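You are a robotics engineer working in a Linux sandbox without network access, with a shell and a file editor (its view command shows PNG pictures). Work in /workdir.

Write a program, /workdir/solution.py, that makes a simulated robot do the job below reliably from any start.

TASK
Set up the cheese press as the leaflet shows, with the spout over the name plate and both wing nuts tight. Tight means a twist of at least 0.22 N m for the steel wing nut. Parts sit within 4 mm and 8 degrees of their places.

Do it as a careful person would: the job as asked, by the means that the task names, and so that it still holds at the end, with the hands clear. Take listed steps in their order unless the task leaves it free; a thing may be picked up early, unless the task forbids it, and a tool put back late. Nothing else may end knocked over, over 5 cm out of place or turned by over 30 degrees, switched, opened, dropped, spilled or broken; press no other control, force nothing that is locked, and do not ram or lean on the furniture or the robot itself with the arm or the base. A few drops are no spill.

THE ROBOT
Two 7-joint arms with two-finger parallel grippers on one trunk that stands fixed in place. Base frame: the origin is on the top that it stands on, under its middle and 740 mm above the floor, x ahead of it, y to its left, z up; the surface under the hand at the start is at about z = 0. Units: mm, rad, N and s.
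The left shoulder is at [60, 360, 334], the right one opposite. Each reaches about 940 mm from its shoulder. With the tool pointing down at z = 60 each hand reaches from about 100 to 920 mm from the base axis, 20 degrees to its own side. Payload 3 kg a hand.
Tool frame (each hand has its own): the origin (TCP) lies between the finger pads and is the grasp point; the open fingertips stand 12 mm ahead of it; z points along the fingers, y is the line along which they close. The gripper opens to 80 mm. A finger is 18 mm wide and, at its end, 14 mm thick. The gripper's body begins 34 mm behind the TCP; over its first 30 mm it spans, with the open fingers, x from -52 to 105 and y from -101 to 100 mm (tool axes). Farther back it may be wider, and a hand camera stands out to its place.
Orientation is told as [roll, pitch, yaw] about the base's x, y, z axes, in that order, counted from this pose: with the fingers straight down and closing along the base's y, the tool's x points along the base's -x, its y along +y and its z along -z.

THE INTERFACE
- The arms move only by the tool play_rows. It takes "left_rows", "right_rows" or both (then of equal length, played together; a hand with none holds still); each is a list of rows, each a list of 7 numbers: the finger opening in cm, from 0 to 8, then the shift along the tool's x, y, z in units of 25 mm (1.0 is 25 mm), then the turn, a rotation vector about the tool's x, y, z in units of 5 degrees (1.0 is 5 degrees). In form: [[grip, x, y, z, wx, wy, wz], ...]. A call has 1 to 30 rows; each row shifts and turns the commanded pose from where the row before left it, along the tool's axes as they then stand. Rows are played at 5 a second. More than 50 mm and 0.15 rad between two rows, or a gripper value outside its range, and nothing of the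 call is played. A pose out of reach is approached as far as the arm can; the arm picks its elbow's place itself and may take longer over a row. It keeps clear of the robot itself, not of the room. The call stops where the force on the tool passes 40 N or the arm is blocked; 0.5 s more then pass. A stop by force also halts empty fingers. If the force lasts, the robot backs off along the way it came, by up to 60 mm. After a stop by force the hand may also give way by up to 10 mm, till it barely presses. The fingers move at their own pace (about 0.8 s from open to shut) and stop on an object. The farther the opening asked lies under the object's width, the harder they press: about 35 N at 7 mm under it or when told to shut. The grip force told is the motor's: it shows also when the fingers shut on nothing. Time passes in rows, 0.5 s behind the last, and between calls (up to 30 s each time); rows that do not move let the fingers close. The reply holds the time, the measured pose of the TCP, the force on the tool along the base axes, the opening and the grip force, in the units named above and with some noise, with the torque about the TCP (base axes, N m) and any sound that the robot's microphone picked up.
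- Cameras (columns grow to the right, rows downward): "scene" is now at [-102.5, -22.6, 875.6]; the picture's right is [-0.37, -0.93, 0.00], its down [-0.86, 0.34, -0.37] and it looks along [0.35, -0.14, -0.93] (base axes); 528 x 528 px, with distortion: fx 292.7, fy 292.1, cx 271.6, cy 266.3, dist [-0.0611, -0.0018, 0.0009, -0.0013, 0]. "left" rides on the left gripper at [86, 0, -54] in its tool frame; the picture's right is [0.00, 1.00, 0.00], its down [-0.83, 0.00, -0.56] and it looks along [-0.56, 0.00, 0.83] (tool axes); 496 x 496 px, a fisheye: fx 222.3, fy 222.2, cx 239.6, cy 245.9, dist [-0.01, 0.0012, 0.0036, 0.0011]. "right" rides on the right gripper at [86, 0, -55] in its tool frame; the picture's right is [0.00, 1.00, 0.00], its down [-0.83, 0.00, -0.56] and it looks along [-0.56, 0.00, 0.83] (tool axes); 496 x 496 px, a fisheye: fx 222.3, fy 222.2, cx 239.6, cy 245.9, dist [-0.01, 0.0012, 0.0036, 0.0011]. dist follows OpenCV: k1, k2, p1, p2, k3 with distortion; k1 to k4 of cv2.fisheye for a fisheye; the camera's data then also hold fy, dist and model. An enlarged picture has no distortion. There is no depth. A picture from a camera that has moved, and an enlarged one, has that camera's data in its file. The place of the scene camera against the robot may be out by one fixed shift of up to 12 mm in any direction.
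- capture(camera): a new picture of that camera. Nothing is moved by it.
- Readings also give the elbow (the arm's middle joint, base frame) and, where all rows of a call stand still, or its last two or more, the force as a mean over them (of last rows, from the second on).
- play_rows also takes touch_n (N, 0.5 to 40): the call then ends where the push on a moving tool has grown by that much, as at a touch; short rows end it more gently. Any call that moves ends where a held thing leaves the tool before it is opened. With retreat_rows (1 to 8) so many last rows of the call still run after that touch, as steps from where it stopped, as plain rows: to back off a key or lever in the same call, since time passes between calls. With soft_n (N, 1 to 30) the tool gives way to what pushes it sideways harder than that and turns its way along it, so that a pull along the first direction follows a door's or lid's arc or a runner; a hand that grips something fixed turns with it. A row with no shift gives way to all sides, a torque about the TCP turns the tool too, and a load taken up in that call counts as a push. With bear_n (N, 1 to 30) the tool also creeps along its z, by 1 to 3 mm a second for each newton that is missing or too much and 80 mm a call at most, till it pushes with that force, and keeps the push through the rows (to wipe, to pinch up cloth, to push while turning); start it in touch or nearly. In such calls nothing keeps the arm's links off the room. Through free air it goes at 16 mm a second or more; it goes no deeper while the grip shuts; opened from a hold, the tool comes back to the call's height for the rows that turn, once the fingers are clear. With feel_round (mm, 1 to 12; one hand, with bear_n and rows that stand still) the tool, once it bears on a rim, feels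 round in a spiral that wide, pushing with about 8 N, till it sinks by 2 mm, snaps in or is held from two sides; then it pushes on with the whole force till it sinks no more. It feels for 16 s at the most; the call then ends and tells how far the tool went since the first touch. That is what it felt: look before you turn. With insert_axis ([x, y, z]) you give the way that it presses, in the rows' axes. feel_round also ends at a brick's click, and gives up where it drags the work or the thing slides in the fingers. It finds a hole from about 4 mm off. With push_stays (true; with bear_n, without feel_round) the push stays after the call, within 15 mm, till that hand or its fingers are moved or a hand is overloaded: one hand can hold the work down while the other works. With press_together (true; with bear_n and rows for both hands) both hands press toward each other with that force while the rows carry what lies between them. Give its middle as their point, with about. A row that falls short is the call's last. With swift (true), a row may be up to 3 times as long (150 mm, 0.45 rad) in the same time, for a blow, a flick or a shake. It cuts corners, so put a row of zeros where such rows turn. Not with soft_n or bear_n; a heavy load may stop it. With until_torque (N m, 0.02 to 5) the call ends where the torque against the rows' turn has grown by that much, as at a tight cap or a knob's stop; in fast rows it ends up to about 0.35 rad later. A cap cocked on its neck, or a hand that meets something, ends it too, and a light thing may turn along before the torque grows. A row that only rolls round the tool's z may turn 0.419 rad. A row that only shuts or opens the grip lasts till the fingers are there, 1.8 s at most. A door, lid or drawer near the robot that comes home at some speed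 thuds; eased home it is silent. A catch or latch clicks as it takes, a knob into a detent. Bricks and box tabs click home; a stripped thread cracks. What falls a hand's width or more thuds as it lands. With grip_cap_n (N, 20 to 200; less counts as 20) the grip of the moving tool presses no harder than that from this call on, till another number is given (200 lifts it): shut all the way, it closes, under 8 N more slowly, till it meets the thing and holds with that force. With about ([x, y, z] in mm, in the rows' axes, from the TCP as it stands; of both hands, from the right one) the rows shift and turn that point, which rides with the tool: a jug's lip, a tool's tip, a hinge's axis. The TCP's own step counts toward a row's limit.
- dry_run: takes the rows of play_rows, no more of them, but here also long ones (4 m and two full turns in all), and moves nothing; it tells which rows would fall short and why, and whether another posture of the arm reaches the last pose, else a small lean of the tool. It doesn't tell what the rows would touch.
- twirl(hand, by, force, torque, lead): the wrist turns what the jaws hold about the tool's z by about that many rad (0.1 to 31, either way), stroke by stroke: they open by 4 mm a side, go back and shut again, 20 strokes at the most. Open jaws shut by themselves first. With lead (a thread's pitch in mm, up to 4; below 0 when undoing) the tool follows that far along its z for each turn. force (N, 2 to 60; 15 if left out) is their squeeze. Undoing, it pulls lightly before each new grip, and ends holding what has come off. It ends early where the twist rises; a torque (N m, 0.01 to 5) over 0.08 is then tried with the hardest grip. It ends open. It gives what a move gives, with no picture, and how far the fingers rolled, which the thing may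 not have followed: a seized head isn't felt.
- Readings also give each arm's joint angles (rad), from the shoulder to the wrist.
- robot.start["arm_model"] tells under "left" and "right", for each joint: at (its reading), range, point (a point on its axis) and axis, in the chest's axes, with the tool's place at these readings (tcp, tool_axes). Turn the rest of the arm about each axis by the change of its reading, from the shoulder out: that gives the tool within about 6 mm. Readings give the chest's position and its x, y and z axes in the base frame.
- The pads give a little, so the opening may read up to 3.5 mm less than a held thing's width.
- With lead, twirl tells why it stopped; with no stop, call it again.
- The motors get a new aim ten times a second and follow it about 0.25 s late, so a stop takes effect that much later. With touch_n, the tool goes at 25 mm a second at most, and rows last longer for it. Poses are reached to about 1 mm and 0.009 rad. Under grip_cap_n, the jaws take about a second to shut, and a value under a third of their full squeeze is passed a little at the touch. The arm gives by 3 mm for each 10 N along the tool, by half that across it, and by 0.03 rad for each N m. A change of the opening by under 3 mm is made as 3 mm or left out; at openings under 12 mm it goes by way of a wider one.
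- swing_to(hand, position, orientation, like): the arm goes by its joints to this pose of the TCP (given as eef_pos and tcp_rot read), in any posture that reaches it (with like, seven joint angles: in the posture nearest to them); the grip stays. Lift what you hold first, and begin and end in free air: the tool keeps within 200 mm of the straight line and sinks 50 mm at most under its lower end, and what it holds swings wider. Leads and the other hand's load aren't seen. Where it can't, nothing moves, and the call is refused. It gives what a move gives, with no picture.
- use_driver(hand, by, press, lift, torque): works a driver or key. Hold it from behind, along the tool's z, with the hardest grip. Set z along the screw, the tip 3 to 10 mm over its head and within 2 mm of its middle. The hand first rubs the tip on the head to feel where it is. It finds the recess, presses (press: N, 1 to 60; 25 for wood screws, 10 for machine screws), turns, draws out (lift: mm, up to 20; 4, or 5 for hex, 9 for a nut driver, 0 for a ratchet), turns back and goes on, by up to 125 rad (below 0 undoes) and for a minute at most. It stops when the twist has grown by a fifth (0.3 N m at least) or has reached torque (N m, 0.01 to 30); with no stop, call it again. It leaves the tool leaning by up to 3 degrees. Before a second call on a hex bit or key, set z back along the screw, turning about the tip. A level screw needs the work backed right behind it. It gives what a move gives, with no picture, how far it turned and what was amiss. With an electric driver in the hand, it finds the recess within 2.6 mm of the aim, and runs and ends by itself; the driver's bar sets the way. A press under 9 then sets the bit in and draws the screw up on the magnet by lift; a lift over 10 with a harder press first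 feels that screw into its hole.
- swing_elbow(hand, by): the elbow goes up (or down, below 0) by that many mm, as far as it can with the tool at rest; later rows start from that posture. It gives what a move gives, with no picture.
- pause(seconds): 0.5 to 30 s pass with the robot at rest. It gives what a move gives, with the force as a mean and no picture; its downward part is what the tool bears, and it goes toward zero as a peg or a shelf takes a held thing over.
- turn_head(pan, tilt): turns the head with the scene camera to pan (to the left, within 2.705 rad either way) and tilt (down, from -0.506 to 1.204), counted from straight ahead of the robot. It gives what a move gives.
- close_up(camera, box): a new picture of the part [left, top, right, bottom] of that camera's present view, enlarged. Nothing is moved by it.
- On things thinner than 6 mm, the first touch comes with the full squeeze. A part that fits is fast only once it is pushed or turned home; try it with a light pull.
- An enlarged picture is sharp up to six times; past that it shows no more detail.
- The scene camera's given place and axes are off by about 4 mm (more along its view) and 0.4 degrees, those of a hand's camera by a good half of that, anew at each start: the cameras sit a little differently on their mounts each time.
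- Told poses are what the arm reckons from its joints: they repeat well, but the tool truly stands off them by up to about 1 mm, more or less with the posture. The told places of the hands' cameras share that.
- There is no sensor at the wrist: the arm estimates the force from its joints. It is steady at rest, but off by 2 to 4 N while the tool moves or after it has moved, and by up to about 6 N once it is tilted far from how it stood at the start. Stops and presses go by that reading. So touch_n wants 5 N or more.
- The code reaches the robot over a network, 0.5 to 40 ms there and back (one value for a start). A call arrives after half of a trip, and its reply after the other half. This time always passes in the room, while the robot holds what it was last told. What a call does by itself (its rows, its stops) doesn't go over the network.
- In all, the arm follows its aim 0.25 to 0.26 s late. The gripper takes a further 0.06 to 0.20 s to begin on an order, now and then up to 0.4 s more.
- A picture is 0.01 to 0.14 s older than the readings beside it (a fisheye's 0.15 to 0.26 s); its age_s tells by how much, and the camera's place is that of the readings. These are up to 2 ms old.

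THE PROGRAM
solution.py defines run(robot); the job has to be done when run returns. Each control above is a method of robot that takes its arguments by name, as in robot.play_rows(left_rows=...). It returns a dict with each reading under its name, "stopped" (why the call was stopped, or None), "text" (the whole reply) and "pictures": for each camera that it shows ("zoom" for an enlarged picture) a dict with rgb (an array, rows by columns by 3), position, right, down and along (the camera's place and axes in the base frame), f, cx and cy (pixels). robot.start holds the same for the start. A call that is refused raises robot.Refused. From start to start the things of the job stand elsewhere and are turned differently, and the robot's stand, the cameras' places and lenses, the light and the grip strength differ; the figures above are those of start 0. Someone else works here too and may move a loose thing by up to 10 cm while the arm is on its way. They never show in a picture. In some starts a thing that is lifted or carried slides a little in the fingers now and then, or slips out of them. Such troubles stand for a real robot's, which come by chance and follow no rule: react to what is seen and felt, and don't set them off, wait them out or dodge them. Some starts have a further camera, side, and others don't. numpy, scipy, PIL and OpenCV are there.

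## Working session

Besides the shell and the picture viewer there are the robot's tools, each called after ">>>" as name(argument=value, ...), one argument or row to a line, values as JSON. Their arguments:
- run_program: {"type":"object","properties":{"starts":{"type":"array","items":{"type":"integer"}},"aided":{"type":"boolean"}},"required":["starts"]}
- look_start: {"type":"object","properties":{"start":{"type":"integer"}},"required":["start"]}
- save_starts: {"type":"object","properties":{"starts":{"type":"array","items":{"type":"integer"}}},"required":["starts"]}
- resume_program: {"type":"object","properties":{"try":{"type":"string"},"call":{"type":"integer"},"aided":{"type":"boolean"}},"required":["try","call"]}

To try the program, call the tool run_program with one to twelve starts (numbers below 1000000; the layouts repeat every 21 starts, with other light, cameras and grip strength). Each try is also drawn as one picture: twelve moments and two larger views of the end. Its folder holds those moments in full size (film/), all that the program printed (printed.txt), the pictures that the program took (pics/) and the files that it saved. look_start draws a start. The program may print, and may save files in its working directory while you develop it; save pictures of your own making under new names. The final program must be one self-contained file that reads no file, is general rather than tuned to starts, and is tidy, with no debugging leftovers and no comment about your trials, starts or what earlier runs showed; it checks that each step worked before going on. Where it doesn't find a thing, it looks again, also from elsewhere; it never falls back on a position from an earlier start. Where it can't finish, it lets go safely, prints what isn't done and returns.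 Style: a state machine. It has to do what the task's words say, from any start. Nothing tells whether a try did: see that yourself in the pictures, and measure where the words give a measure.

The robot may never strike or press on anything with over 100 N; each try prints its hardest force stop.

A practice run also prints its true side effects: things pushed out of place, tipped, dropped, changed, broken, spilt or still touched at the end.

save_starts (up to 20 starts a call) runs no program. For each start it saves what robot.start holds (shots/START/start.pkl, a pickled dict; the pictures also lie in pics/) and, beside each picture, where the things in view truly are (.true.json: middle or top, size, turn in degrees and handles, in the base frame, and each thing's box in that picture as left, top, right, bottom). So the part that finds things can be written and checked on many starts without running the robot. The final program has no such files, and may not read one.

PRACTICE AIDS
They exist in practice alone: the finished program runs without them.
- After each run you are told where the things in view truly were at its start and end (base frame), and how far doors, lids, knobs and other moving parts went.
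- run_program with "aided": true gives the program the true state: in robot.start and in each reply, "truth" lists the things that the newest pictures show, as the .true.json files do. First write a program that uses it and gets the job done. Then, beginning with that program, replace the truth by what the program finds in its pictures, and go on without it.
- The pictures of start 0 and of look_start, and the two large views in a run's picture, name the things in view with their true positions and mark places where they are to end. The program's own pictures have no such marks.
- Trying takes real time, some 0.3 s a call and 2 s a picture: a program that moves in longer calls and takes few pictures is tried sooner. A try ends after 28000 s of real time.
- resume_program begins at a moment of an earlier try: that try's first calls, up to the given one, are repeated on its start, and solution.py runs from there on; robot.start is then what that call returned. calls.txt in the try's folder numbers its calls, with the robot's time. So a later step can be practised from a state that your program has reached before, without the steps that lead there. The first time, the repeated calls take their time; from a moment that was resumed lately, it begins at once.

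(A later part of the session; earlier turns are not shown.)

```bash
cd /workdir && cat src/j_job.py
```

```text
# ---------------------------------------------------------------------------------------------
# The steps of the leaflet, and how to carry them out
# ---------------------------------------------------------------------------------------------
HOVER, CLEAR_OF_RODS = 90.0, 255.0
# Ways off the table: how far up, how far back along leaning fingers, and the cost.
LIFTS = [(HOVER, 0, 0), (50, 0, 2), (60, 35, 3)]
FINGER_TIPS = np.array([(x, y, 12.0) for x in (-9, 9) for y in (-22, 22)])
PROBES = np.array([(0, 0, 0), (1.4, 0, 0), (-1.4, 0, 0), (0, 1.4, 0), (0, -1.4, 0), (2.8, 0, 0), (-2.8, 0, 0)], float)
SLIDES = [(5, 0, 0), (-5, 0, 0), (0, 5, 0), (4, 5, 0), (-4, 5, 0), (0, 2, 0.15), (0, 2, -0.15)]
IN_HAND = np.array([4.0, 0.7, 4.0, 0.04, 0.1, 0.04])
ON_ROD = np.array([10.0, 10.0, 5.0, 0, 0, 0.3])
IN_HEIGHT = np.array([0, 0, 1.5, 0, 0, 0])
PRESS_AT, PRESS_Z, PRESS_GAP = 28.0, 17.0, 26.0
JUST_GRIPPED = np.array([2.0, 2.0, 0, 0, 0, 0.08])


@dataclass
class Step:
    """A part's seat in the base's frame, the turns that it may have there, and the guide that it goes into or over.

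    Heights are those of the part's foot: it is lined up at over, goes in gently down to through, and is let down
    to low; it sits right if it gets down to high, but no lower than its seat.
    """
    kind: Kind
    seat: Pose
    turns: list
    guide: Shape
    over: float
    through: float
    low: float
    high: float

    @property
    def on_rod(self):
        return self.over > ROD_TOP


ROD_ENDS = twice(ROD_END.at(flat(ROD_X, 0)))
STEPS = [Step(TRAY, flat(0, 0, 32), yaws(1), BASE.shape, 57, 40, 29.5, 35),
         Step(HOOP, flat(0, 0, 36), yaws(16), TRAY_SHAPE.at(flat(0, 0, 32)), 64, 44, 33.5, 38.5),
         Step(FOLLOWER, flat(0, 0, 84), yaws(12), HOOP_SHAPE.at(flat(0, 0, 36)), 120, 106, 82, 88),
         Step(PUSHER, flat(0, 0, 96), yaws(12), HOOP_SHAPE.at(flat(0, 0, 36)) + FOLLOWER_SHAPE.at(flat(0, 0, 84)),
              126, 112, 94, 100),
         Step(BEAM, flat(0, 0, 148), yaws(2), ROD_ENDS, 226, 213, 146.5, 152),
         *(Step(SPRING, flat(x, 0, 170), yaws(12), ROD_END.at(flat(x, 0)), 226, 213, 172.5, 190) for x in (-ROD_X, ROD_X)),
         *(Step(NUT, flat(x, 0, 209), yaws(12), ROD_END.at(flat(x, 0)), 226, 213, 204, 215.5) for x in (-ROD_X, ROD_X))]


@dataclass
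class Plan:
    """A hand takes a thing, seen as lying at pose, by a grasp and brings it to the press or to a better place."""
    cost: float
    step: Step
    thing: Thing
    pose: Pose
    grasp: Pose
    pick: Reach
    put: Reach
    to_press: bool

    def over(self, height=None):
        """The tool's pose on its way to the thing, so high over the grasp; without a height, at the way's start."""
        way = self.pick.hand.chain.pose(self.pick.entry).p - (self.pose @ self.grasp).p
        return (self.thing.level_pose @ self.grasp).shifted(way if height is None else way * height / way[2])


def tip_height(tool):
    return tool.apply(FINGER_TIPS)[:, 2].min()


def level(tool, floor, slant=0.15):
    """Whether the jaws come from above, close level and stay over the floor."""
    return abs(tool.R[2, 1]) < slant and tool.R[2, 2] < -0.3 and tip_height(tool) > floor + 0.3


class Chooser:
    """Chooses the hand, the grasp and the postures with which a part is moved."""

    def __init__(self, planner, room):
        self.planner, self.room = planner, room

    def touches(self, step):
        """What the fingers may come close to at the step's seat."""
        return ("board", *self.room.placed, *(("rods",) if step.on_rod else ()))

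    def puts(self, hand, step, grasps, aims, to_press, idle):
        """Reaches that lay the part at the aims (pose and cost), with the grasp and the aim of each."""
        slant = 0.75 if step.kind is BEAM else 0.3
        pairs = [(grasp, aim.shifted(UP * max(0, 2.5 - tip_height(aim @ grasp.pose))), cost)
                 for grasp in grasps for aim, cost in aims if to_press or level(aim @ grasp.pose, -6, slant)]
        ways = [[aim @ grasp.pose, (aim @ grasp.pose).shifted(UP * (CLEAR_OF_RODS - aim.p[2] if to_press else HOVER))]
                for grasp, aim, _ in pairs]
        touches, costs = self.touches(step) if to_press else ("table",), [cost for *_, cost in pairs]
        reaches = self.planner.reaches(hand, ways, Load(step.kind.opening), touches, costs, idle)
        return [(reach, *pairs[reach.index][:2]) for reach in reaches]

    def picks(self, hand, step, thing, grasps, idle):
        """Reaches that take the thing, with the grasp and the thing's pose of each; from less high if need be."""
        floor = thing.shape.corners[:, 2].min()
        pairs = [(grasp, thing.level_pose @ spin) for grasp in grasps for spin in thing.kind.spins
                 if level(thing.level_pose @ spin @ grasp.pose, floor)]
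        touches = (thing, "table", *(self.touches(step) if thing.on_press else ()))
        tools = [pose @ grasp.pose for grasp, pose in pairs]
        for lift, back, cost in [(CLEAR_OF_RODS - floor, 0, 0)] if thing.on_press else LIFTS:
            ways = [[tool, tool.shifted(at_height(-back * tool.R[:, 2], lift))] for tool in tools]
            reaches = self.planner.reaches(hand, ways, Load(thing.kind.opening), touches, [cost] * len(ways), idle)
            if reaches:
                break
        return [(reach, *pairs[reach.index]) for reach in reaches]

    def seat_aims(self, step):
        return [(self.room.base.pose @ step.seat @ spin, 0.0) for spin in step.turns]

    def table_aims(self, thing):
        """Poses on free spots of the table, upright or lying as the thing does now.

        A wing nut lies best on its wings; a beam that is on its side is let go so tilted that it tips over.
        """
        rests, rot = [(ORIGIN, 0.0)], thing.pose.R
        if thing.lying and thing.kind is NUT:
            face = ORIGIN if rot[2, 1] > 0 else HALF_TURN
            rests += [(ON_WINGS.pose @ face, 2.0), (NUT.rests[0].pose @ face, 4.0)]
        elif thing.lying and thing.kind is BEAM:
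            rests = [(resting(BEAM_SHAPE, turn((1, 0, 0), np.pi / 2 + tilt), 0).pose.shifted(UP * 30), 0.0)
                     for tilt in (-0.75, 0.75)]
        elif thing.lying:
            rests.append((resting(thing.kind.shape, rot, 0).pose, 2.0))
        spots = self.room.free_spots(thing, 3)
        if thing not in self.room.loose and not thing.on_press:
            spots.append((thing.middle[:2], 6.0))
        return [(flat(*spot) @ spin @ rest, cost + more) for spot, cost in spots
                for spin in yaws(8) for rest, more in rests]

    def plans(self, step, thing, grasps, to_press, idle):
        plans, aims = [], self.seat_aims(step) if to_press else self.table_aims(thing)
        for hand in self.planner.hands:
            picks = self.picks(hand, step, thing, grasps, idle)
            usable = list(dict.fromkeys(grasp for _, grasp, _ in picks))[:None if to_press else 6]
            puts = self.puts(hand, step, usable, aims, to_press, idle)
            for grasp in usable:
                own = [put for put, taken, _ in puts if taken is grasp][:40]
                for pick, _, pose in [entry for entry in picks if entry[1] is grasp][:12] if own else ():
                    put = min(own, key=lambda reach: reach.cost_from(pick.entry))
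                    cost = grasp.cost + pick.cost_from(hand.q) + put.cost_from(pick.entry)
                    plans.append(Plan(cost, step, thing, pose, grasp.pose, pick, put, to_press))
        return plans

    def passable(self, plan):
        """Whether the other arm gets out of the way, and this one has a way to the thing and one with it."""
        planner, hand, idle = self.planner, plan.pick.hand, plan.pick.idle
        mate = planner.other(hand)
        start = next((q for q in (hand.q, PARK) if planner.route(mate, mate.q, idle, mate.load, q)), None)
        if start is None or not planner.route(hand, start, plan.pick.entry, Load(80.0), idle):
            return False
        own = planner.solids.pop(plan.thing)
        way = planner.route(hand, plan.pick.entry, plan.put.entry, plan.thing.kind.load(plan.grasp.inverse()), idle)
        planner.solids[plan.thing] = own
        return way is not None

    def best(self, step, things, to_press, idle, whim):
        """The best plan that is passable. Awkward grasps are only weighed if the easy ones give nothing good."""
        plans, least = [], -1.0
        for most in (0.1, 1.3, 2.5, np.inf):
            grasps = [grasp for grasp in step.kind.grasps if least < grasp.cost <= most and (grasp.seats or not to_press)]
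            plans += [plan for thing in things if grasps for plan in self.plans(step, thing, grasps, to_press, idle)]
            if min((plan.cost for plan in plans), default=np.inf) < most + 4:
                break
            least = most
        plans.sort(key=lambda plan: plan.cost + whim * self.planner.random.random())
        return next((plan for plan in plans[:8] if self.passable(plan)), None)

    def choose(self, step, whim):
        """A plan straight to the seat; failing that, to a better place on the table, or one that clears a neighbour."""
        things = [thing for thing in self.room.loose if thing.kind is step.kind]
        things = [thing for thing in things if thing.on_press] or things
        moves = [(step, things, True), (step, things, False)]
        for other in self.room.loose:
            apart = min(np.linalg.norm(other.middle - thing.middle) - thing.kind.size for thing in things)
            if other not in things and apart < other.kind.size + 60:
                moves.append((next(own for own in STEPS if own.kind is other.kind), [other], False))
        for self.planner.leeway in (0.0, 6.0, 14.0):
            for move in moves:
                for idle in IDLE:
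                    if plan := self.best(*move, idle, whim):
                        return plan
        self.room.doubted += [(thing.kind, thing.middle) for thing in things]
        raise Trouble(f"no arm can move the {step.kind.name}")


# ---------------------------------------------------------------------------------------------
# Turning a wing nut: the half shut jaws push its wings round like a fork
# ---------------------------------------------------------------------------------------------
FORK_Z, FORK_ENTRY, FORK_GAP, FORK_OPEN = 223.0, 275.0, 20.0, 54.0
FORK_LEAD, FORK_PLAY = 0.35, 0.38
STROKE = np.pi + FORK_PLAY
FAST, SLOW = 0.4, 0.07
NUT_SEAT, NUT_PITCH = 202.0, 1.25
SNUG, TIGHT = 0.45, 0.55


class Fork:
    """A hand over a rod. Its roll counts clockwise from the yaw at which its strokes begin."""

    def __init__(self, hand, nut, yaw):
        self.hand, self.nut, self.yaw = hand, nut, yaw

    @staticmethod
    def way(centre, yaw):
        return [*(Pose(at_height(centre, FORK_Z), tool_down(yaw - roll)) for roll in np.linspace(STROKE + 0.1, 0, 4)),
                Pose(at_height(centre, FORK_ENTRY), tool_down(yaw))]

    @property
    def roll(self):
        return (self.yaw - heading(-self.hand.aim.R[:, 0]) + 1) % (2 * np.pi) - 1

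    def roll_to(self, roll, pace, **options):
        """Tells whether the twist stopped the hand."""
        stop = self.hand.roll(roll - self.roll, pace, **options)
        if stop and "torque" not in stop and "left the tool" not in stop:
            raise Hindered(self.hand, stop)
        return stop is not None and "torque" in stop

    def centre_up(self, z):
        self.hand.settle(Pose(at_height(self.nut.pose.p, z), tool_down(self.yaw - self.roll)), 0.8)

    def stroke(self, pace, torque):
        """Turns the nut by up to half a turn; gives the angle, and whether the wings held the jaws back."""
        start = (self.yaw - self.nut.pose.yaw + FORK_LEAD + 0.1) % np.pi - 0.1
        self.roll_to(max(start, 0), FAST)
        self.centre_up(FORK_Z)
        self.hand.jaws(FORK_GAP)
        held = self.roll_to(STROKE, pace, until_torque=torque) and self.hand.squeeze > 4
        angle = self.roll - start - FORK_PLAY
        self.hand.jaws(FORK_OPEN)
        self.nut.pose = self.nut.pose @ flat(0, 0, -max(angle, 0) * NUT_PITCH / (2 * np.pi), -max(angle, 0))
        return angle, held

    def run_down(self, z):
        for _ in range(20):
            if self.nut.pose.p[2] < z + NUT_PITCH / 4 or self.stroke(FAST, 2 * SNUG)[1]:
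                return

    def tighten(self):
        """Slow strokes till the nut stops the hand twice at one place, the second time under a harder twist."""
        self.run_down(NUT_SEAT + 2.3)
        snug = False
        for _ in range(20):
            angle, held = self.stroke(SLOW, TIGHT if snug else SNUG)
            if snug and held and abs(angle) < 0.15:
                return
            snug = held
        raise Trouble("the wing nut does not get tight")


# ---------------------------------------------------------------------------------------------
# The job
# ---------------------------------------------------------------------------------------------
class State(Enum):
    START = auto()
    SURVEY = auto()
    READ_PLATE = auto()
    FIND_BORE = auto()
    CHOOSE = auto()
    APPROACH = auto()
    LEVEL = auto()
    GRASP = auto()
    CARRY = auto()
    SEAT = auto()
    LAY_DOWN = auto()
    CHECK = auto()
    RUN_DOWN = auto()
    TIGHTEN = auto()
    FINISH = auto()
    RECOVER = auto()
    GIVE_UP = auto()
    DONE = auto()


MOST_SETBACKS, MOST_STATES = 9, 400
STATION_TURNS = (0.0, 0.55, -0.45)


class Job:
    def __init__(self, robot):
        self.link = Link(robot)
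        self.hands = [Hand(self.link, side) for side in ("left", "right")]
        self.eyes = {hand: Eye(hand) for hand in self.hands}
        self.room, self.planner = Room(), Planner(self.hands)
        self.chooser = Chooser(self.planner, self.room)
        self.ready = self.plate_known = self.run_in = False
        self.plan = self.aim = self.grip = self.grip_seen = None
        self.pusher_axis = UP
        self.to_tighten = [-1, -2, -1]
        self.setbacks = 0

    def run(self):
        state = State.START
        for count in range(MOST_STATES + 1):
            if count == MOST_STATES or self.setbacks > MOST_SETBACKS:
                state = State.GIVE_UP
            self.planner.solids = self.room.solids()
            try:
                state = getattr(self, state.name.lower())()
            except Trouble as trouble:
                print(f"{state.name.lower()}: {trouble}")
                if isinstance(trouble, Hindered):
                    self.planner.shunned.append((trouble.hand, trouble.hand.pose))
                self.setbacks += 1
                state = State.RECOVER
            if state is State.DONE:
                return

    @property
    def step(self):
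        return STEPS[len(self.room.placed)]

    @property
    def hand(self):
        return self.plan.pick.hand

    @property
    def eye(self):
        return self.eyes[self.hand]

    @property
    def held(self):
        """The shape of the thing in the hand."""
        return self.plan.thing.kind.shape.at(self.hand.pose @ self.grip)
< truncated lines 329-523 >
...hing.kind.load(self.grip, hand.gap)
        hand.move(hand.aim.shifted(plan.over().p - plan.over(0).p), 15)
        return State.CARRY

    def swivelled(self, pose, by):
        """The held thing's pose if it has turned between the jaws, so that its outer parts moved by so much."""
        pivot = flat(*self.hand.pose.p)
        return pivot @ flat(0, 0, 0, by / self.plan.thing.kind.size) @ pivot.inverse() @ pose

    def gripping(self):
        least, most = self.plan.thing.kind.width
        return self.hand.opening == 0 and least < self.hand.gap < most

    def twisted(self):
        """Whether the jaws have shut further since they took the thing."""
        return self.hand.load.gap - self.hand.gap > 4

    def fit_in_hand(self, views, grip):
        return refine(self.plan.thing.kind.shape, self.hand.pose @ grip, views, IN_HAND, 2.5, self.hand.pose.R)

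    def check_grip(self, wide):
        """Makes sure that the thing is still in the hand, and follows it if it has slid in the fingers."""
        kind, seen = self.plan.thing.kind, self.grip_seen
        if not self.gripping():
            raise Trouble(f"the {kind.name} has slipped out")
        if self.twisted() and self.plan.to_press:
            raise Trouble(f"the {kind.name} has turned in the jaws")
        views = self.eye.views(wide, self.held, 8)
        slid = [Pose(np.array([x, 0, z]), turn((0, 1, 0), angle)) @ seen for x, z, angle in SLIDES]
        if kind is BEAM:
            slid += [Pose(seen.R[:, 0] * x, turn((0, 1, 0), angle)) @ seen
                     for x in (-12, -6, 0, 6, 12) for angle in (-0.09, 0, 0.09)]
        if kind is NUT:
            slid += [seen @ Pose(UP * WING_GRIP, turn((1, 0, 0), angle)) @ flat(0, 0, -WING_GRIP)
                     for angle in (-0.5, -0.3, 0.3, 0.5)]
        if kind is TRAY:
            tool = self.hand.pose
            slid += [seen @ flat(0, 0, 0, angle) for angle in (-0.12, 0.12)]
            slid += [tool.inverse() @ self.swivelled(tool @ seen, by) for by in (-6, -3, 3, 6)]
        same = self.fit_in_hand(views, seen)
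        best = max((self.fit_in_hand(views, grip) for grip in slid), key=lambda fit: fit.match)
        best = best if best.match > same.match + 0.05 else same
        now = self.hand.pose.inverse() @ best.pose
        if best.match > SEEN and np.abs(now.apply(kind.shape.corners) - seen.apply(kind.shape.corners)).max() > 0.8:
            self.grip, self.grip_seen = now @ seen.inverse() @ self.grip, now

    # -- Bringing it to its place --------------------------------------------------------------
    def carry(self):
        """Takes the part over its seat; if that cannot be done as it is held, over a free spot of the table."""
        plan, chooser = self.plan, self.chooser
        self.check_grip(self.eye.wide())
        self.aim = None
        for to_press, drop in [(True, 0)] * plan.to_press + [(False, 0), (False, 3), (False, 8)]:
            aims = chooser.seat_aims(plan.step) if to_press else chooser.table_aims(plan.thing)
            aims = [(aim.shifted(UP * drop), cost) for aim, cost in aims]
            puts = chooser.puts(self.hand, plan.step, [Grasp(self.grip.inverse(), 0.0)], aims, to_press, plan.pick.idle)
            with suppress(Refusal):
                plan.put = self.planner.enter([put for put, _, _ in puts], plan.put.entry)
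                self.aim = next(aim for put, _, aim in puts if put is plan.put)
                self.setbacks += to_press != plan.to_press
                plan.to_press = to_press
                return State.SEAT if to_press else State.LAY_DOWN
        raise Trouble(f"there is no way to put the {plan.thing.kind.name} down")

    def tool_for(self, pose, z):
        """The tool's pose that holds the thing over the pose, with its foot at the height."""
        return Pose(at_height(pose.p, z), pose.R) @ self.grip.inverse()

    def lookouts(self, step, aim):
        """Two places beside the seat from which the held part does not hide the guide, and which look from two sides."""
        tool, guide = self.tool_for(aim, step.over + 8), step.guide.at(self.room.base.pose)
        cover = gripper_shape(self.hand.gap) + step.kind.shape.at(self.grip)
        shifts = np.vstack([circle(radius, 0, 8) for radius in (18, 30, 45)]) @ yawed(heading(tool.R[:, 1])).T
        eyes = tool.apply(CAMERA) + shifts
        shown = [guide.outline(eye, cover.at(tool.shifted(shift)))[3].sum() / (guide.outline(eye, NOTHING)[3].sum() + 1)
                 for eye, shift in zip(eyes, shifts)]
        worth, rays = shown - np.linalg.norm(shifts, axis=1) / 300, unit(eyes - guide.corners.mean(0))
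        places, touches = [], self.chooser.touches(step)
        for _ in range(2):
            best = next((k for k in np.argsort(-worth)
                         if self.planner.allows(self.hand, tool.shifted(shifts[k]), touches)), None)
            if best is None:
                return [tool]
            places.insert(0, tool.shifted(shifts[best]))
            worth += np.minimum(np.linalg.norm(rays - rays[best], axis=1), 0.45)
        return places

    def guide_views(self, place, guide):
        self.hand.move(place, 20)
        wide = self.eye.wide()
        self.check_grip(wide)
        return wide.behind(self.held), [view.behind(self.held) for view in self.eye.views(wide, guide, 10)]

    def sight_rod(self, step, press, aim):
        """The base's pose as the rod ends show it. Their thread is blurred out; from the side it shows thinner."""
        guide = step.guide.at(press)
        self.hand.rise(self.tool_for(aim, step.over + 8).p[2])
        views = [view.smeared(guide.corners, UP * NUT_PITCH)
                 for place in self.lookouts(step, aim) for view in self.guide_views(place, guide)[1]]
        steepness = abs(unit(views[0].camera.p - guide.corners.mean(0))[2])
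        shape = step.guide.thinned(np.interp(steepness, (0.15, 0.6), (0.27, 0.0)))
        freedom = (ON_TABLE if step.kind is BEAM else ROUND_ON_TABLE) + IN_HEIGHT
        fit = locate(shape, [press], views, 10, freedom, pull=PULL)
        if fit.match < SEEN - 0.03 * self.setbacks:
            raise Trouble("the rod is not where it was seen")
        return (flat(*fit.pose.p[:2], 0, fit.pose.yaw),) * 2

    def sight_guide(self, step, press, aim):
        """The base's pose as the step's guide shows it, and as the base itself does."""
        wide, views = self.guide_views(self.tool_for(aim, step.over), step.guide.at(press))
        fit = locate(step.guide, [press], views, 5, ON_TABLE if step.kind is TRAY else ROUND_ON_TABLE)
        by_guide = fit.pose if fit.match > SEEN else press
        fit = locate(BASE.shape, [by_guide], [wide], 5, ON_TABLE, self.room.cover(self.room.base))
        return by_guide, fit.pose if fit.match > SURE and fit.pose.apart(by_guide)[0] < 4 else by_guide

    def seat(self):
        """Lines the part up with its guide by sight, and feels it down; tries beside that if it does not go in."""
        step, hand, room = self.step, self.hand, self.room
        wide, place = self.eye.wide(), room.base.pose.inverse() @ self.aim
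        self.check_grip(wide)
        if not step.on_rod and not room.fit_press([wide], 10, self.held):
            raise Trouble("the press is not where it was seen")
        press = room.base.pose
        for probe in PROBES:
            hand.move(self.tool_for(press @ place, self.foot))
            press, base = (self.sight_rod if step.on_rod else self.sight_guide)(step, press, press @ place)
            self.aim = (press @ place).shifted(yawed(heading(hand.aim.R[:, 1]) + np.pi / 2) @ probe)
            hand.move(self.tool_for(self.aim, self.foot))
            hand.settle(self.tool_for(self.aim, step.over), 0.3)
            if self.let_in(step, (base @ place).p):
                self.let_go()
                return State.CHECK
            hand.rise(self.tool_for(self.aim, step.over).p[2], 10)
        raise Trouble(f"the {step.kind.name} does not go in")

    def lower(self, z, pace, force=6.0):
        """Feels the part down till its foot is at the height; tells whether it got there."""
        if z < self.foot:
            self.hand.feel_down(self.hand.aim.shifted(UP * (z - self.foot)), pace, force)
        return self.hand.pose.apply(self.grip.p)[2] < z + 2

    def let_in(self, step, centre):
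        """Lowers the part into its guide. Once it is in, the guide's play is used to bring it nearer to the centre."""
        if self.lower(step.through, 2.0):
            shift = at_height(centre - self.aim.p, 0)
            if not step.on_rod and np.linalg.norm(shift) > 0.5:
                shift *= min(1, 2 / np.linalg.norm(shift))
                self.aim = self.aim.shifted(shift)
                self.hand.move(self.hand.aim.shifted(shift))
            if self.lower(step.low + 6, 5.0, 14.0 if step.on_rod else 6.0):
                self.lower(step.low, 2.0)
        return step.seat.p[2] - 3.5 < self.hand.pose.apply(self.grip.p)[2] < step.high

    def let_go(self):
        thing = self.plan.thing
        thing.pose, self.grip = self.aim, None
        self.hand.jaws(thing.kind.opening)
        self.hand.move(self.hand.aim.shifted(UP * 40), 15)

    def lay_down(self):
        thing = self.plan.thing
        self.check_grip(self.eye.wide())
        self.hand.settle(self.tool_for(self.aim, self.aim.p[2] + 20))
        self.lower(self.aim.p[2] - 1, 2.5)
        self.let_go()
        thing.pose, thing.on_press = thing.pose.shifted(-UP * thing.shape.corners[:, 2].min()), False
        self.room.loose.append(thing)
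        self.hand.move(self.hand.aim.shifted(UP * (HOVER - 40)))
        return State.SURVEY if self.setbacks else State.CHOOSE

    def check(self):
        """Looks whether the part sits at its place; if not, it is taken again."""
        thing, room = self.plan.thing, self.room
        views = self.eye.views(self.eye.wide(), thing.shape, 8)
        self.hand.rise(self.hand.chain.pose(self.plan.put.entry).p[2])
        thing.on_press = True
        if not room.refit(thing, views, 6):
            raise Trouble(f"the {thing.kind.name} is not seen at its place")
        distance, angle = min(thing.pose.apart(seat) for seat in (self.aim, room.base.pose @ self.step.seat))
        if distance > 3.3 or (thing.kind is TRAY and angle > np.radians(5)):
            room.loose.append(thing)
            self.setbacks += 1
            return State.CHOOSE
        room.placed.append(thing)
        self.setbacks = 0
        return self.next_task()

    # -- The wing nuts -------------------------------------------------------------------------
    def fork_over(self, nut):
        """Brings a hand over the nut, and finds the nut's place, height and turn from two sides."""
        angles = np.arange(12) * np.pi / 6
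        ways = [Fork.way(nut.pose.p, yaw) for yaw in angles]
        reach = self.planner.enter([reach for idle in IDLE for hand in self.hands for reach in self.planner.reaches(
            hand, ways, Load(FORK_OPEN), ("rods", *self.room.placed), [5.0 * (idle is not PARK)] * len(ways), idle)])
        fork, eye, views = Fork(reach.hand, nut, angles[reach.index]), self.eyes[reach.hand], []
        fork.hand.jaws(FORK_OPEN)
        fork.centre_up(FORK_ENTRY - 20)
        for roll in (0.0, 2.6):
            fork.roll_to(roll, FAST)
            views += eye.views(eye.wide(), nut.shape, 10)
        best = Fit(nut.pose, 0.0, 0.0)
        for z in (nut.pose.p[2], *np.arange(NUT_SEAT - 3, ROD_TOP - 5, 3)):
            guesses = [flat(*nut.pose.p[:2], z, yaw) for yaw in np.arange(0, np.pi, 0.2)]
            best = max(best, locate(NUT_SHAPE, guesses, views, 6, ON_ROD), key=lambda fit: fit.match)
            if best.match > SURE:
                break
        if best.match < SEEN:
            raise Trouble("the wing nut is not seen on its rod")
        nut.pose = best.pose
        return fork

    def work(self, fork, strokes):
        fork.centre_up(FORK_ENTRY - 20)
        fork.hand.feel_down(fork.hand.at_height(FORK_Z))
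        if fork.hand.pose.p[2] > FORK_Z + 2:
            raise Trouble("the fingers do not get round the wing nut")
        strokes()
        fork.hand.rise(FORK_ENTRY)

    def run_down(self):
        """The beam rocks on the pusher, so one nut has to be down on its spring before the other is tightened."""
        fork = self.fork_over(self.room.placed[-2])
        if fork.nut.pose.p[2] > NUT_SEAT + 2.2:
            self.work(fork, lambda: fork.run_down(NUT_SEAT + 0.8))
            self.setbacks += 1
        else:
            fork.hand.rise(FORK_ENTRY)
            self.run_in, self.setbacks = True, 0
        return self.next_task()

    def tighten(self):
        fork = self.fork_over(self.room.placed[self.to_tighten[0]])
        self.work(fork, fork.tighten)
        self.to_tighten.pop(0)
        self.setbacks = 0
        return self.next_task()

    def finish(self):
        self.park_both()
        print("The cheese press is set up, and both wing nuts are tight.")
        return State.DONE

    # -- Setbacks ------------------------------------------------------------------------------
    def back_off(self):
        """Takes the hands straight up out of the work, with empty jaws opened first."""
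        for hand in self.hands:
            hand.aim = hand.pose
            if not (self.grip and hand is self.hand) and (hand.opening == 0 or hand.opening == FORK_GAP):
                hand.jaws(FORK_OPEN if hand.opening else self.plan.thing.kind.opening)
            if hand.pose.p[2] < 400:
                with suppress(Hindered):
                    hand.rise(hand.pose.p[2] + self.planner.headroom(hand), 15)

    def recover(self):
        if not self.ready:
            return State.START
        self.link.call("pause", seconds=2.0)
        if self.grip and self.aim and self.plan.to_press:
            off = self.hand.pose.apply(self.grip.p) - at_height(self.aim.p, self.step.over)
            if np.linalg.norm(off[:2]) < 8 and (not self.gripping() or (self.twisted() and off[2] < 2)):
                self.let_go()
                return State.CHECK
        if self.grip and not self.gripping():
            self.grip = None
        self.back_off()
        if self.grip is None:
            return State.SURVEY
        self.plan.to_press &= self.setbacks % 2 == 1 and not self.twisted()
        return State.CARRY

    def give_up(self):
        try:
            self.back_off()
            if self.grip:
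                self.plan.to_press = False
                self.carry()
                self.lay_down()
            self.park_both()
        except Trouble as trouble:
            print(f"give up: {trouble}")
        left = [f"the {step.kind.name} is not in place" for step in STEPS[len(self.room.placed):]]
        print("Not done:", "; ".join(left + ["the wing nuts are not known to be tight"] * bool(self.to_tighten)))
        return State.DONE


def run(robot):
    Job(robot).run()
```

```bash
cd /workdir && sed -n 325,526p src/j_job.py
```

```text
    @property
    def held(self):
        """The shape of the thing in the hand."""
        return self.plan.thing.kind.shape.at(self.hand.pose @ self.grip)

    @property
    def foot(self):
        """The commanded height of the held thing's foot."""
        return self.hand.aim.apply(self.grip.p)[2]

    def next_task(self):
        if not self.plate_known:
            return State.READ_PLATE
        if len(self.room.placed) < len(STEPS):
            return State.CHOOSE if self.in_sight() else State.SURVEY
        if not self.run_in:
            return State.RUN_DOWN
        return State.TIGHTEN if self.to_tighten else State.FINISH

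    def in_sight(self):
        return len(self.room.placed) == len(STEPS) or any(thing.kind is self.step.kind for thing in self.room.loose)

    def park_both(self):
        for hand in sorted(self.hands, key=lambda hand: -abs(hand.pose.p[1])):
            self.planner.send_off(hand)

    # -- Looking round -------------------------------------------------------------------------
    def start(self):
        """Lifts both hands out of the cameras' way, and calibrates the cameras."""
        for hand in self.hands:
            hand.rise(330)
            if hand.aim.p[0] > 520:
                hand.move(hand.aim.shifted(np.array([500 - hand.aim.p[0], 0, 0])))
        self.park_both()
        for eye in self.eyes.values():
            eye.calibrate()
        self.ready, self.setbacks = True, 0
        return State.SURVEY

    def survey(self):
        """Looks over the table from above, from other places too if what is needed next does not show."""
        wanted = [step.kind for step in STEPS[len(self.room.placed):]]
        self.park_both()
        for station in np.roll(STATION_TURNS, -(self.setbacks // 3)):
            self.room.survey([self.view_from_above(hand, station) for hand in self.hands], wanted)
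            self.planner.solids = self.room.solids()
            if self.room.base and self.in_sight():
                return self.next_task()
        raise Trouble(f"the {self.step.kind.name if self.room.base else 'base'} is not to be seen")

    def view_from_above(self, hand, station):
        """A plan view with the parked arm's shoulder turned by the station's angle, or as far as there is room."""
        postures = PARK + np.outer((1, 0.7, 0.4), station * np.eye(7)[0] * hand.chain.mirror[1])
        self.planner.travel(hand, next(iter(postures[self.planner.clearance(hand, postures, hand.load) > 40]), PARK))
        view = self.eyes[hand].plan_view()
        self.planner.park(hand)
        return view

    @contextmanager
    def standing_at(self, stands, costs):
        """Gives the eye of an empty hand at the best of the stands, which are places with the way to look."""
        ways = [[stand @ Pose(UP * z, tool_down(0)) for z in (0, 60)] for stand in stands]
        reach = self.planner.enter([reach for hand in self.hands
                                    for reach in self.planner.reaches(hand, ways, Load(80.0), costs=costs)])
        reach.hand.jaws(80)
        reach.hand.move(ways[reach.index][0])
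        yield self.eyes[reach.hand]
        reach.hand.move(ways[reach.index][1])

    def read_plate(self):
        """Looks at a long side of the base: the name plate is grey, where the wood beside it is yellow."""
        base, sides = self.room.base, ((1, -1), (1,), (-1,))[self.setbacks % 3]
        stands = [(x, side * y, heading((-x, side * (BOARD_HALF[1] - y))), off)
                  for side in sides for x in (0, -70, 70) for y in (160, 200) for off in (0, -0.6, 0.6, -1.2, 1.2)]
        with self.standing_at([base.pose @ flat(x, y, 190, yaw + off) for x, y, yaw, off in stands],
                              [abs(off) + abs(x) / 90 for x, _, _, off in stands]) as eye:
            view = eye.wide()
        if not self.room.fit_press([view], 12):
            raise Trouble("the base is not where it was seen")
        side = np.sign(base.pose.inverse().apply(view.camera.p)[1])
        greyness = self.room.greyness(view, side)
        if not (greyness > 0.2 or abs(greyness) < 0.08):
            raise Trouble("the name plate is not to be seen")
        if (side > 0) == (greyness > 0.2):
            base.pose = base.pose @ HALF_TURN
        self.plate_known, self.setbacks = True, 0
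        return self.next_task()

    def find_bore(self):
        """Looks at one end of the lying pusher, to tell which end has the bore."""
        pusher = self.unread_pusher()
        stands = [(yaw + off, z, abs(off) + z / 100) for yaw in heading(pusher.pose.R[:, 2]) + np.array([0, np.pi])
                  for off in (0, -0.45, 0.45) for z in (90, 150, 210)]
        with self.standing_at([flat(*pusher.middle[:2], z, yaw) @ flat(-0.6 * z, 0) for yaw, z, _ in stands],
                              [cost for *_, cost in stands]) as eye:
            views = eye.views(eye.wide(), pusher.shape, 14)
        self.confirm(pusher, views, 14)
        if pusher.lying:
            ends = [pusher.pose, pusher.pose @ end_for_end(PUSHER_TOP)]
            near, far = sorted(ends, key=lambda end: np.linalg.norm(end.p - views[0].camera.p))
            bore = refine(PUSHER_BORE, near, views, ROUND_ON_TABLE / 20, 2)
            pusher.pose = near if bore.match > SEEN else far
            self.pusher_axis = pusher.pose.R[:, 2]
        return State.CHOOSE

    def unread_pusher(self):
        """The pusher, if its turn has come and it lies so that its ends have not been told apart."""
        return next((thing for thing in self.room.loose if thing.kind is self.step.kind is PUSHER and thing.lying
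                     and thing.pose.R[:, 2] @ self.pusher_axis < 0.8), None)

    # -- Taking a part -------------------------------------------------------------------------
    def choose(self):
        if self.unread_pusher():
            return State.FIND_BORE
        self.plan, self.aim = self.chooser.choose(self.step, 1.5 * self.setbacks), None
        thing = self.plan.thing
        thing.pose = self.plan.pose @ flat(0, 0, 0, thing.roll)
        return State.APPROACH

    def confirm(self, thing, views, reach):
        """Fits the thing anew; if it is not there, that place counts for less in later surveys."""
        if not self.room.refit(thing, views, reach):
            self.room.doubted.append((thing.kind, thing.middle))
            raise Trouble(f"the {thing.kind.name} is not where it was seen")

    def look_at(self, thing, reach):
        self.confirm(thing, self.eye.views(self.eye.wide(), thing.shape, reach), reach)

    def approach(self):
        """Goes over the thing, and looks at it from there and from just above it."""
        plan, hand, thing = self.plan, self.hand, self.plan.thing
        self.planner.enter([plan.pick])
        hand.jaws(thing.kind.opening)
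        self.look_at(thing, 14)
        distance, angle = thing.level_pose.apart(plan.pose)
        if self.askew():
            return State.LEVEL
        if distance > 12 or angle > 0.3:
            return State.CHOOSE
        above = thing.shape.corners[:, 2].max() + 10 - tip_height(plan.over(0))
        hand.move(plan.over())
        hand.feel_down(plan.over(above), 5, 8)
        self.look_at(thing, 6)
        if self.askew() or thing.level_pose.apart(plan.pose)[1] > 0.4:
            hand.rise(hand.chain.pose(plan.pick.entry).p[2])
            return State.LEVEL if self.askew() else State.CHOOSE
        return State.GRASP

    def askew(self):
        """Whether the thing is a nut that has rolled onto one wing, so that its wings would sit askew in the jaws."""
        return abs(self.plan.thing.roll) > 0.2 and abs(self.plan.grasp.R[0, 1]) > 0.9 and self.setbacks < 4

    def level(self):
        """The fingertips press both wings of a rolled nut down onto the table, where it then stays."""
        nut = self.plan.thing
        self.setbacks += 1

        def presser(yaw):
            return Pose(at_height(nut.pose.apply(UP * PRESS_AT), PRESS_Z), tool_down(heading(nut.pose.R[:, 2]) + yaw))

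        ways = [[presser(yaw), presser(yaw).shifted(UP * 50)] for yaw in (0, np.pi)]
        reach = self.planner.enter([reach for hand in self.hands
                                    for reach in self.planner.reaches(hand, ways, Load(PRESS_GAP), (nut, "table"))])
        self.plan.pick, hand = reach, reach.hand
        hand.jaws(NUT.opening)
        self.look_at(nut, 8)
        tool = presser(np.pi * reach.index)
        hand.jaws(PRESS_GAP)
        hand.settle(tool.shifted(UP * 27))
        hand.feel_down(tool.shifted(UP * 15))
        hand.feel_down(tool, 1.0)
        hand.rise(PRESS_Z + 4, 1.5)
        hand.rise(PRESS_Z + 50)
        hand.jaws(NUT.opening)
        nut.pose = flat(*nut.middle[:2], 0, heading(nut.pose.R[:, 2]) + np.pi / 2) @ ON_WINGS.pose
        self.look_at(nut, 8)
        return State.CHOOSE

    def grasp(self):
        plan, hand, thing = self.plan, self.hand, self.plan.thing
        tool = plan.over(0)
        hand.settle(plan.over(hand.aim.p[2] - tool.p[2]))
        hand.feel_down(tool.shifted(UP * 3))
        hand.feel_down(tool, 1.0)
        if hand.pose.p[2] > tool.p[2] + 3:
            raise Trouble(f"the fingers do not get round the {thing.kind.name}")
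        hand.jaws(0)
        if not self.gripping():
            raise Trouble(f"the jaws missed the {thing.kind.name}")
        views = self.eye.views(self.eye.wide(), thing.shape, 5)
        fits = [refine(thing.kind.shape, self.swivelled(thing.pose, 2 * k), views, JUST_GRIPPED, 2.5)
                for k in (0, -1, 1, -2, 2, -3, 3)]
        thing.pose = max(fits, key=lambda fit: fit.match - 0.1 * fit.pose.apart(thing.pose)[1]).pose
        in_hand = self.fit_in_hand(views, hand.pose.inverse() @ thing.pose)
        if in_hand.match < thing.kind.least_match - 0.1 - 0.08 * self.setbacks:
            raise Trouble(f"the {thing.kind.name} does not lie in the jaws as it should")
        self.grip, self.grip_seen = hand.pose.inverse() @ thing.pose, hand.pose.inverse() @ in_hand.pose
        self.room.loose.remove(thing)
        hand.load = thing.kind.load(self.grip, hand.gap)
        hand.move(hand.aim.shifted(plan.over().p - plan.over(0).p), 15)
        return State.CARRY
```

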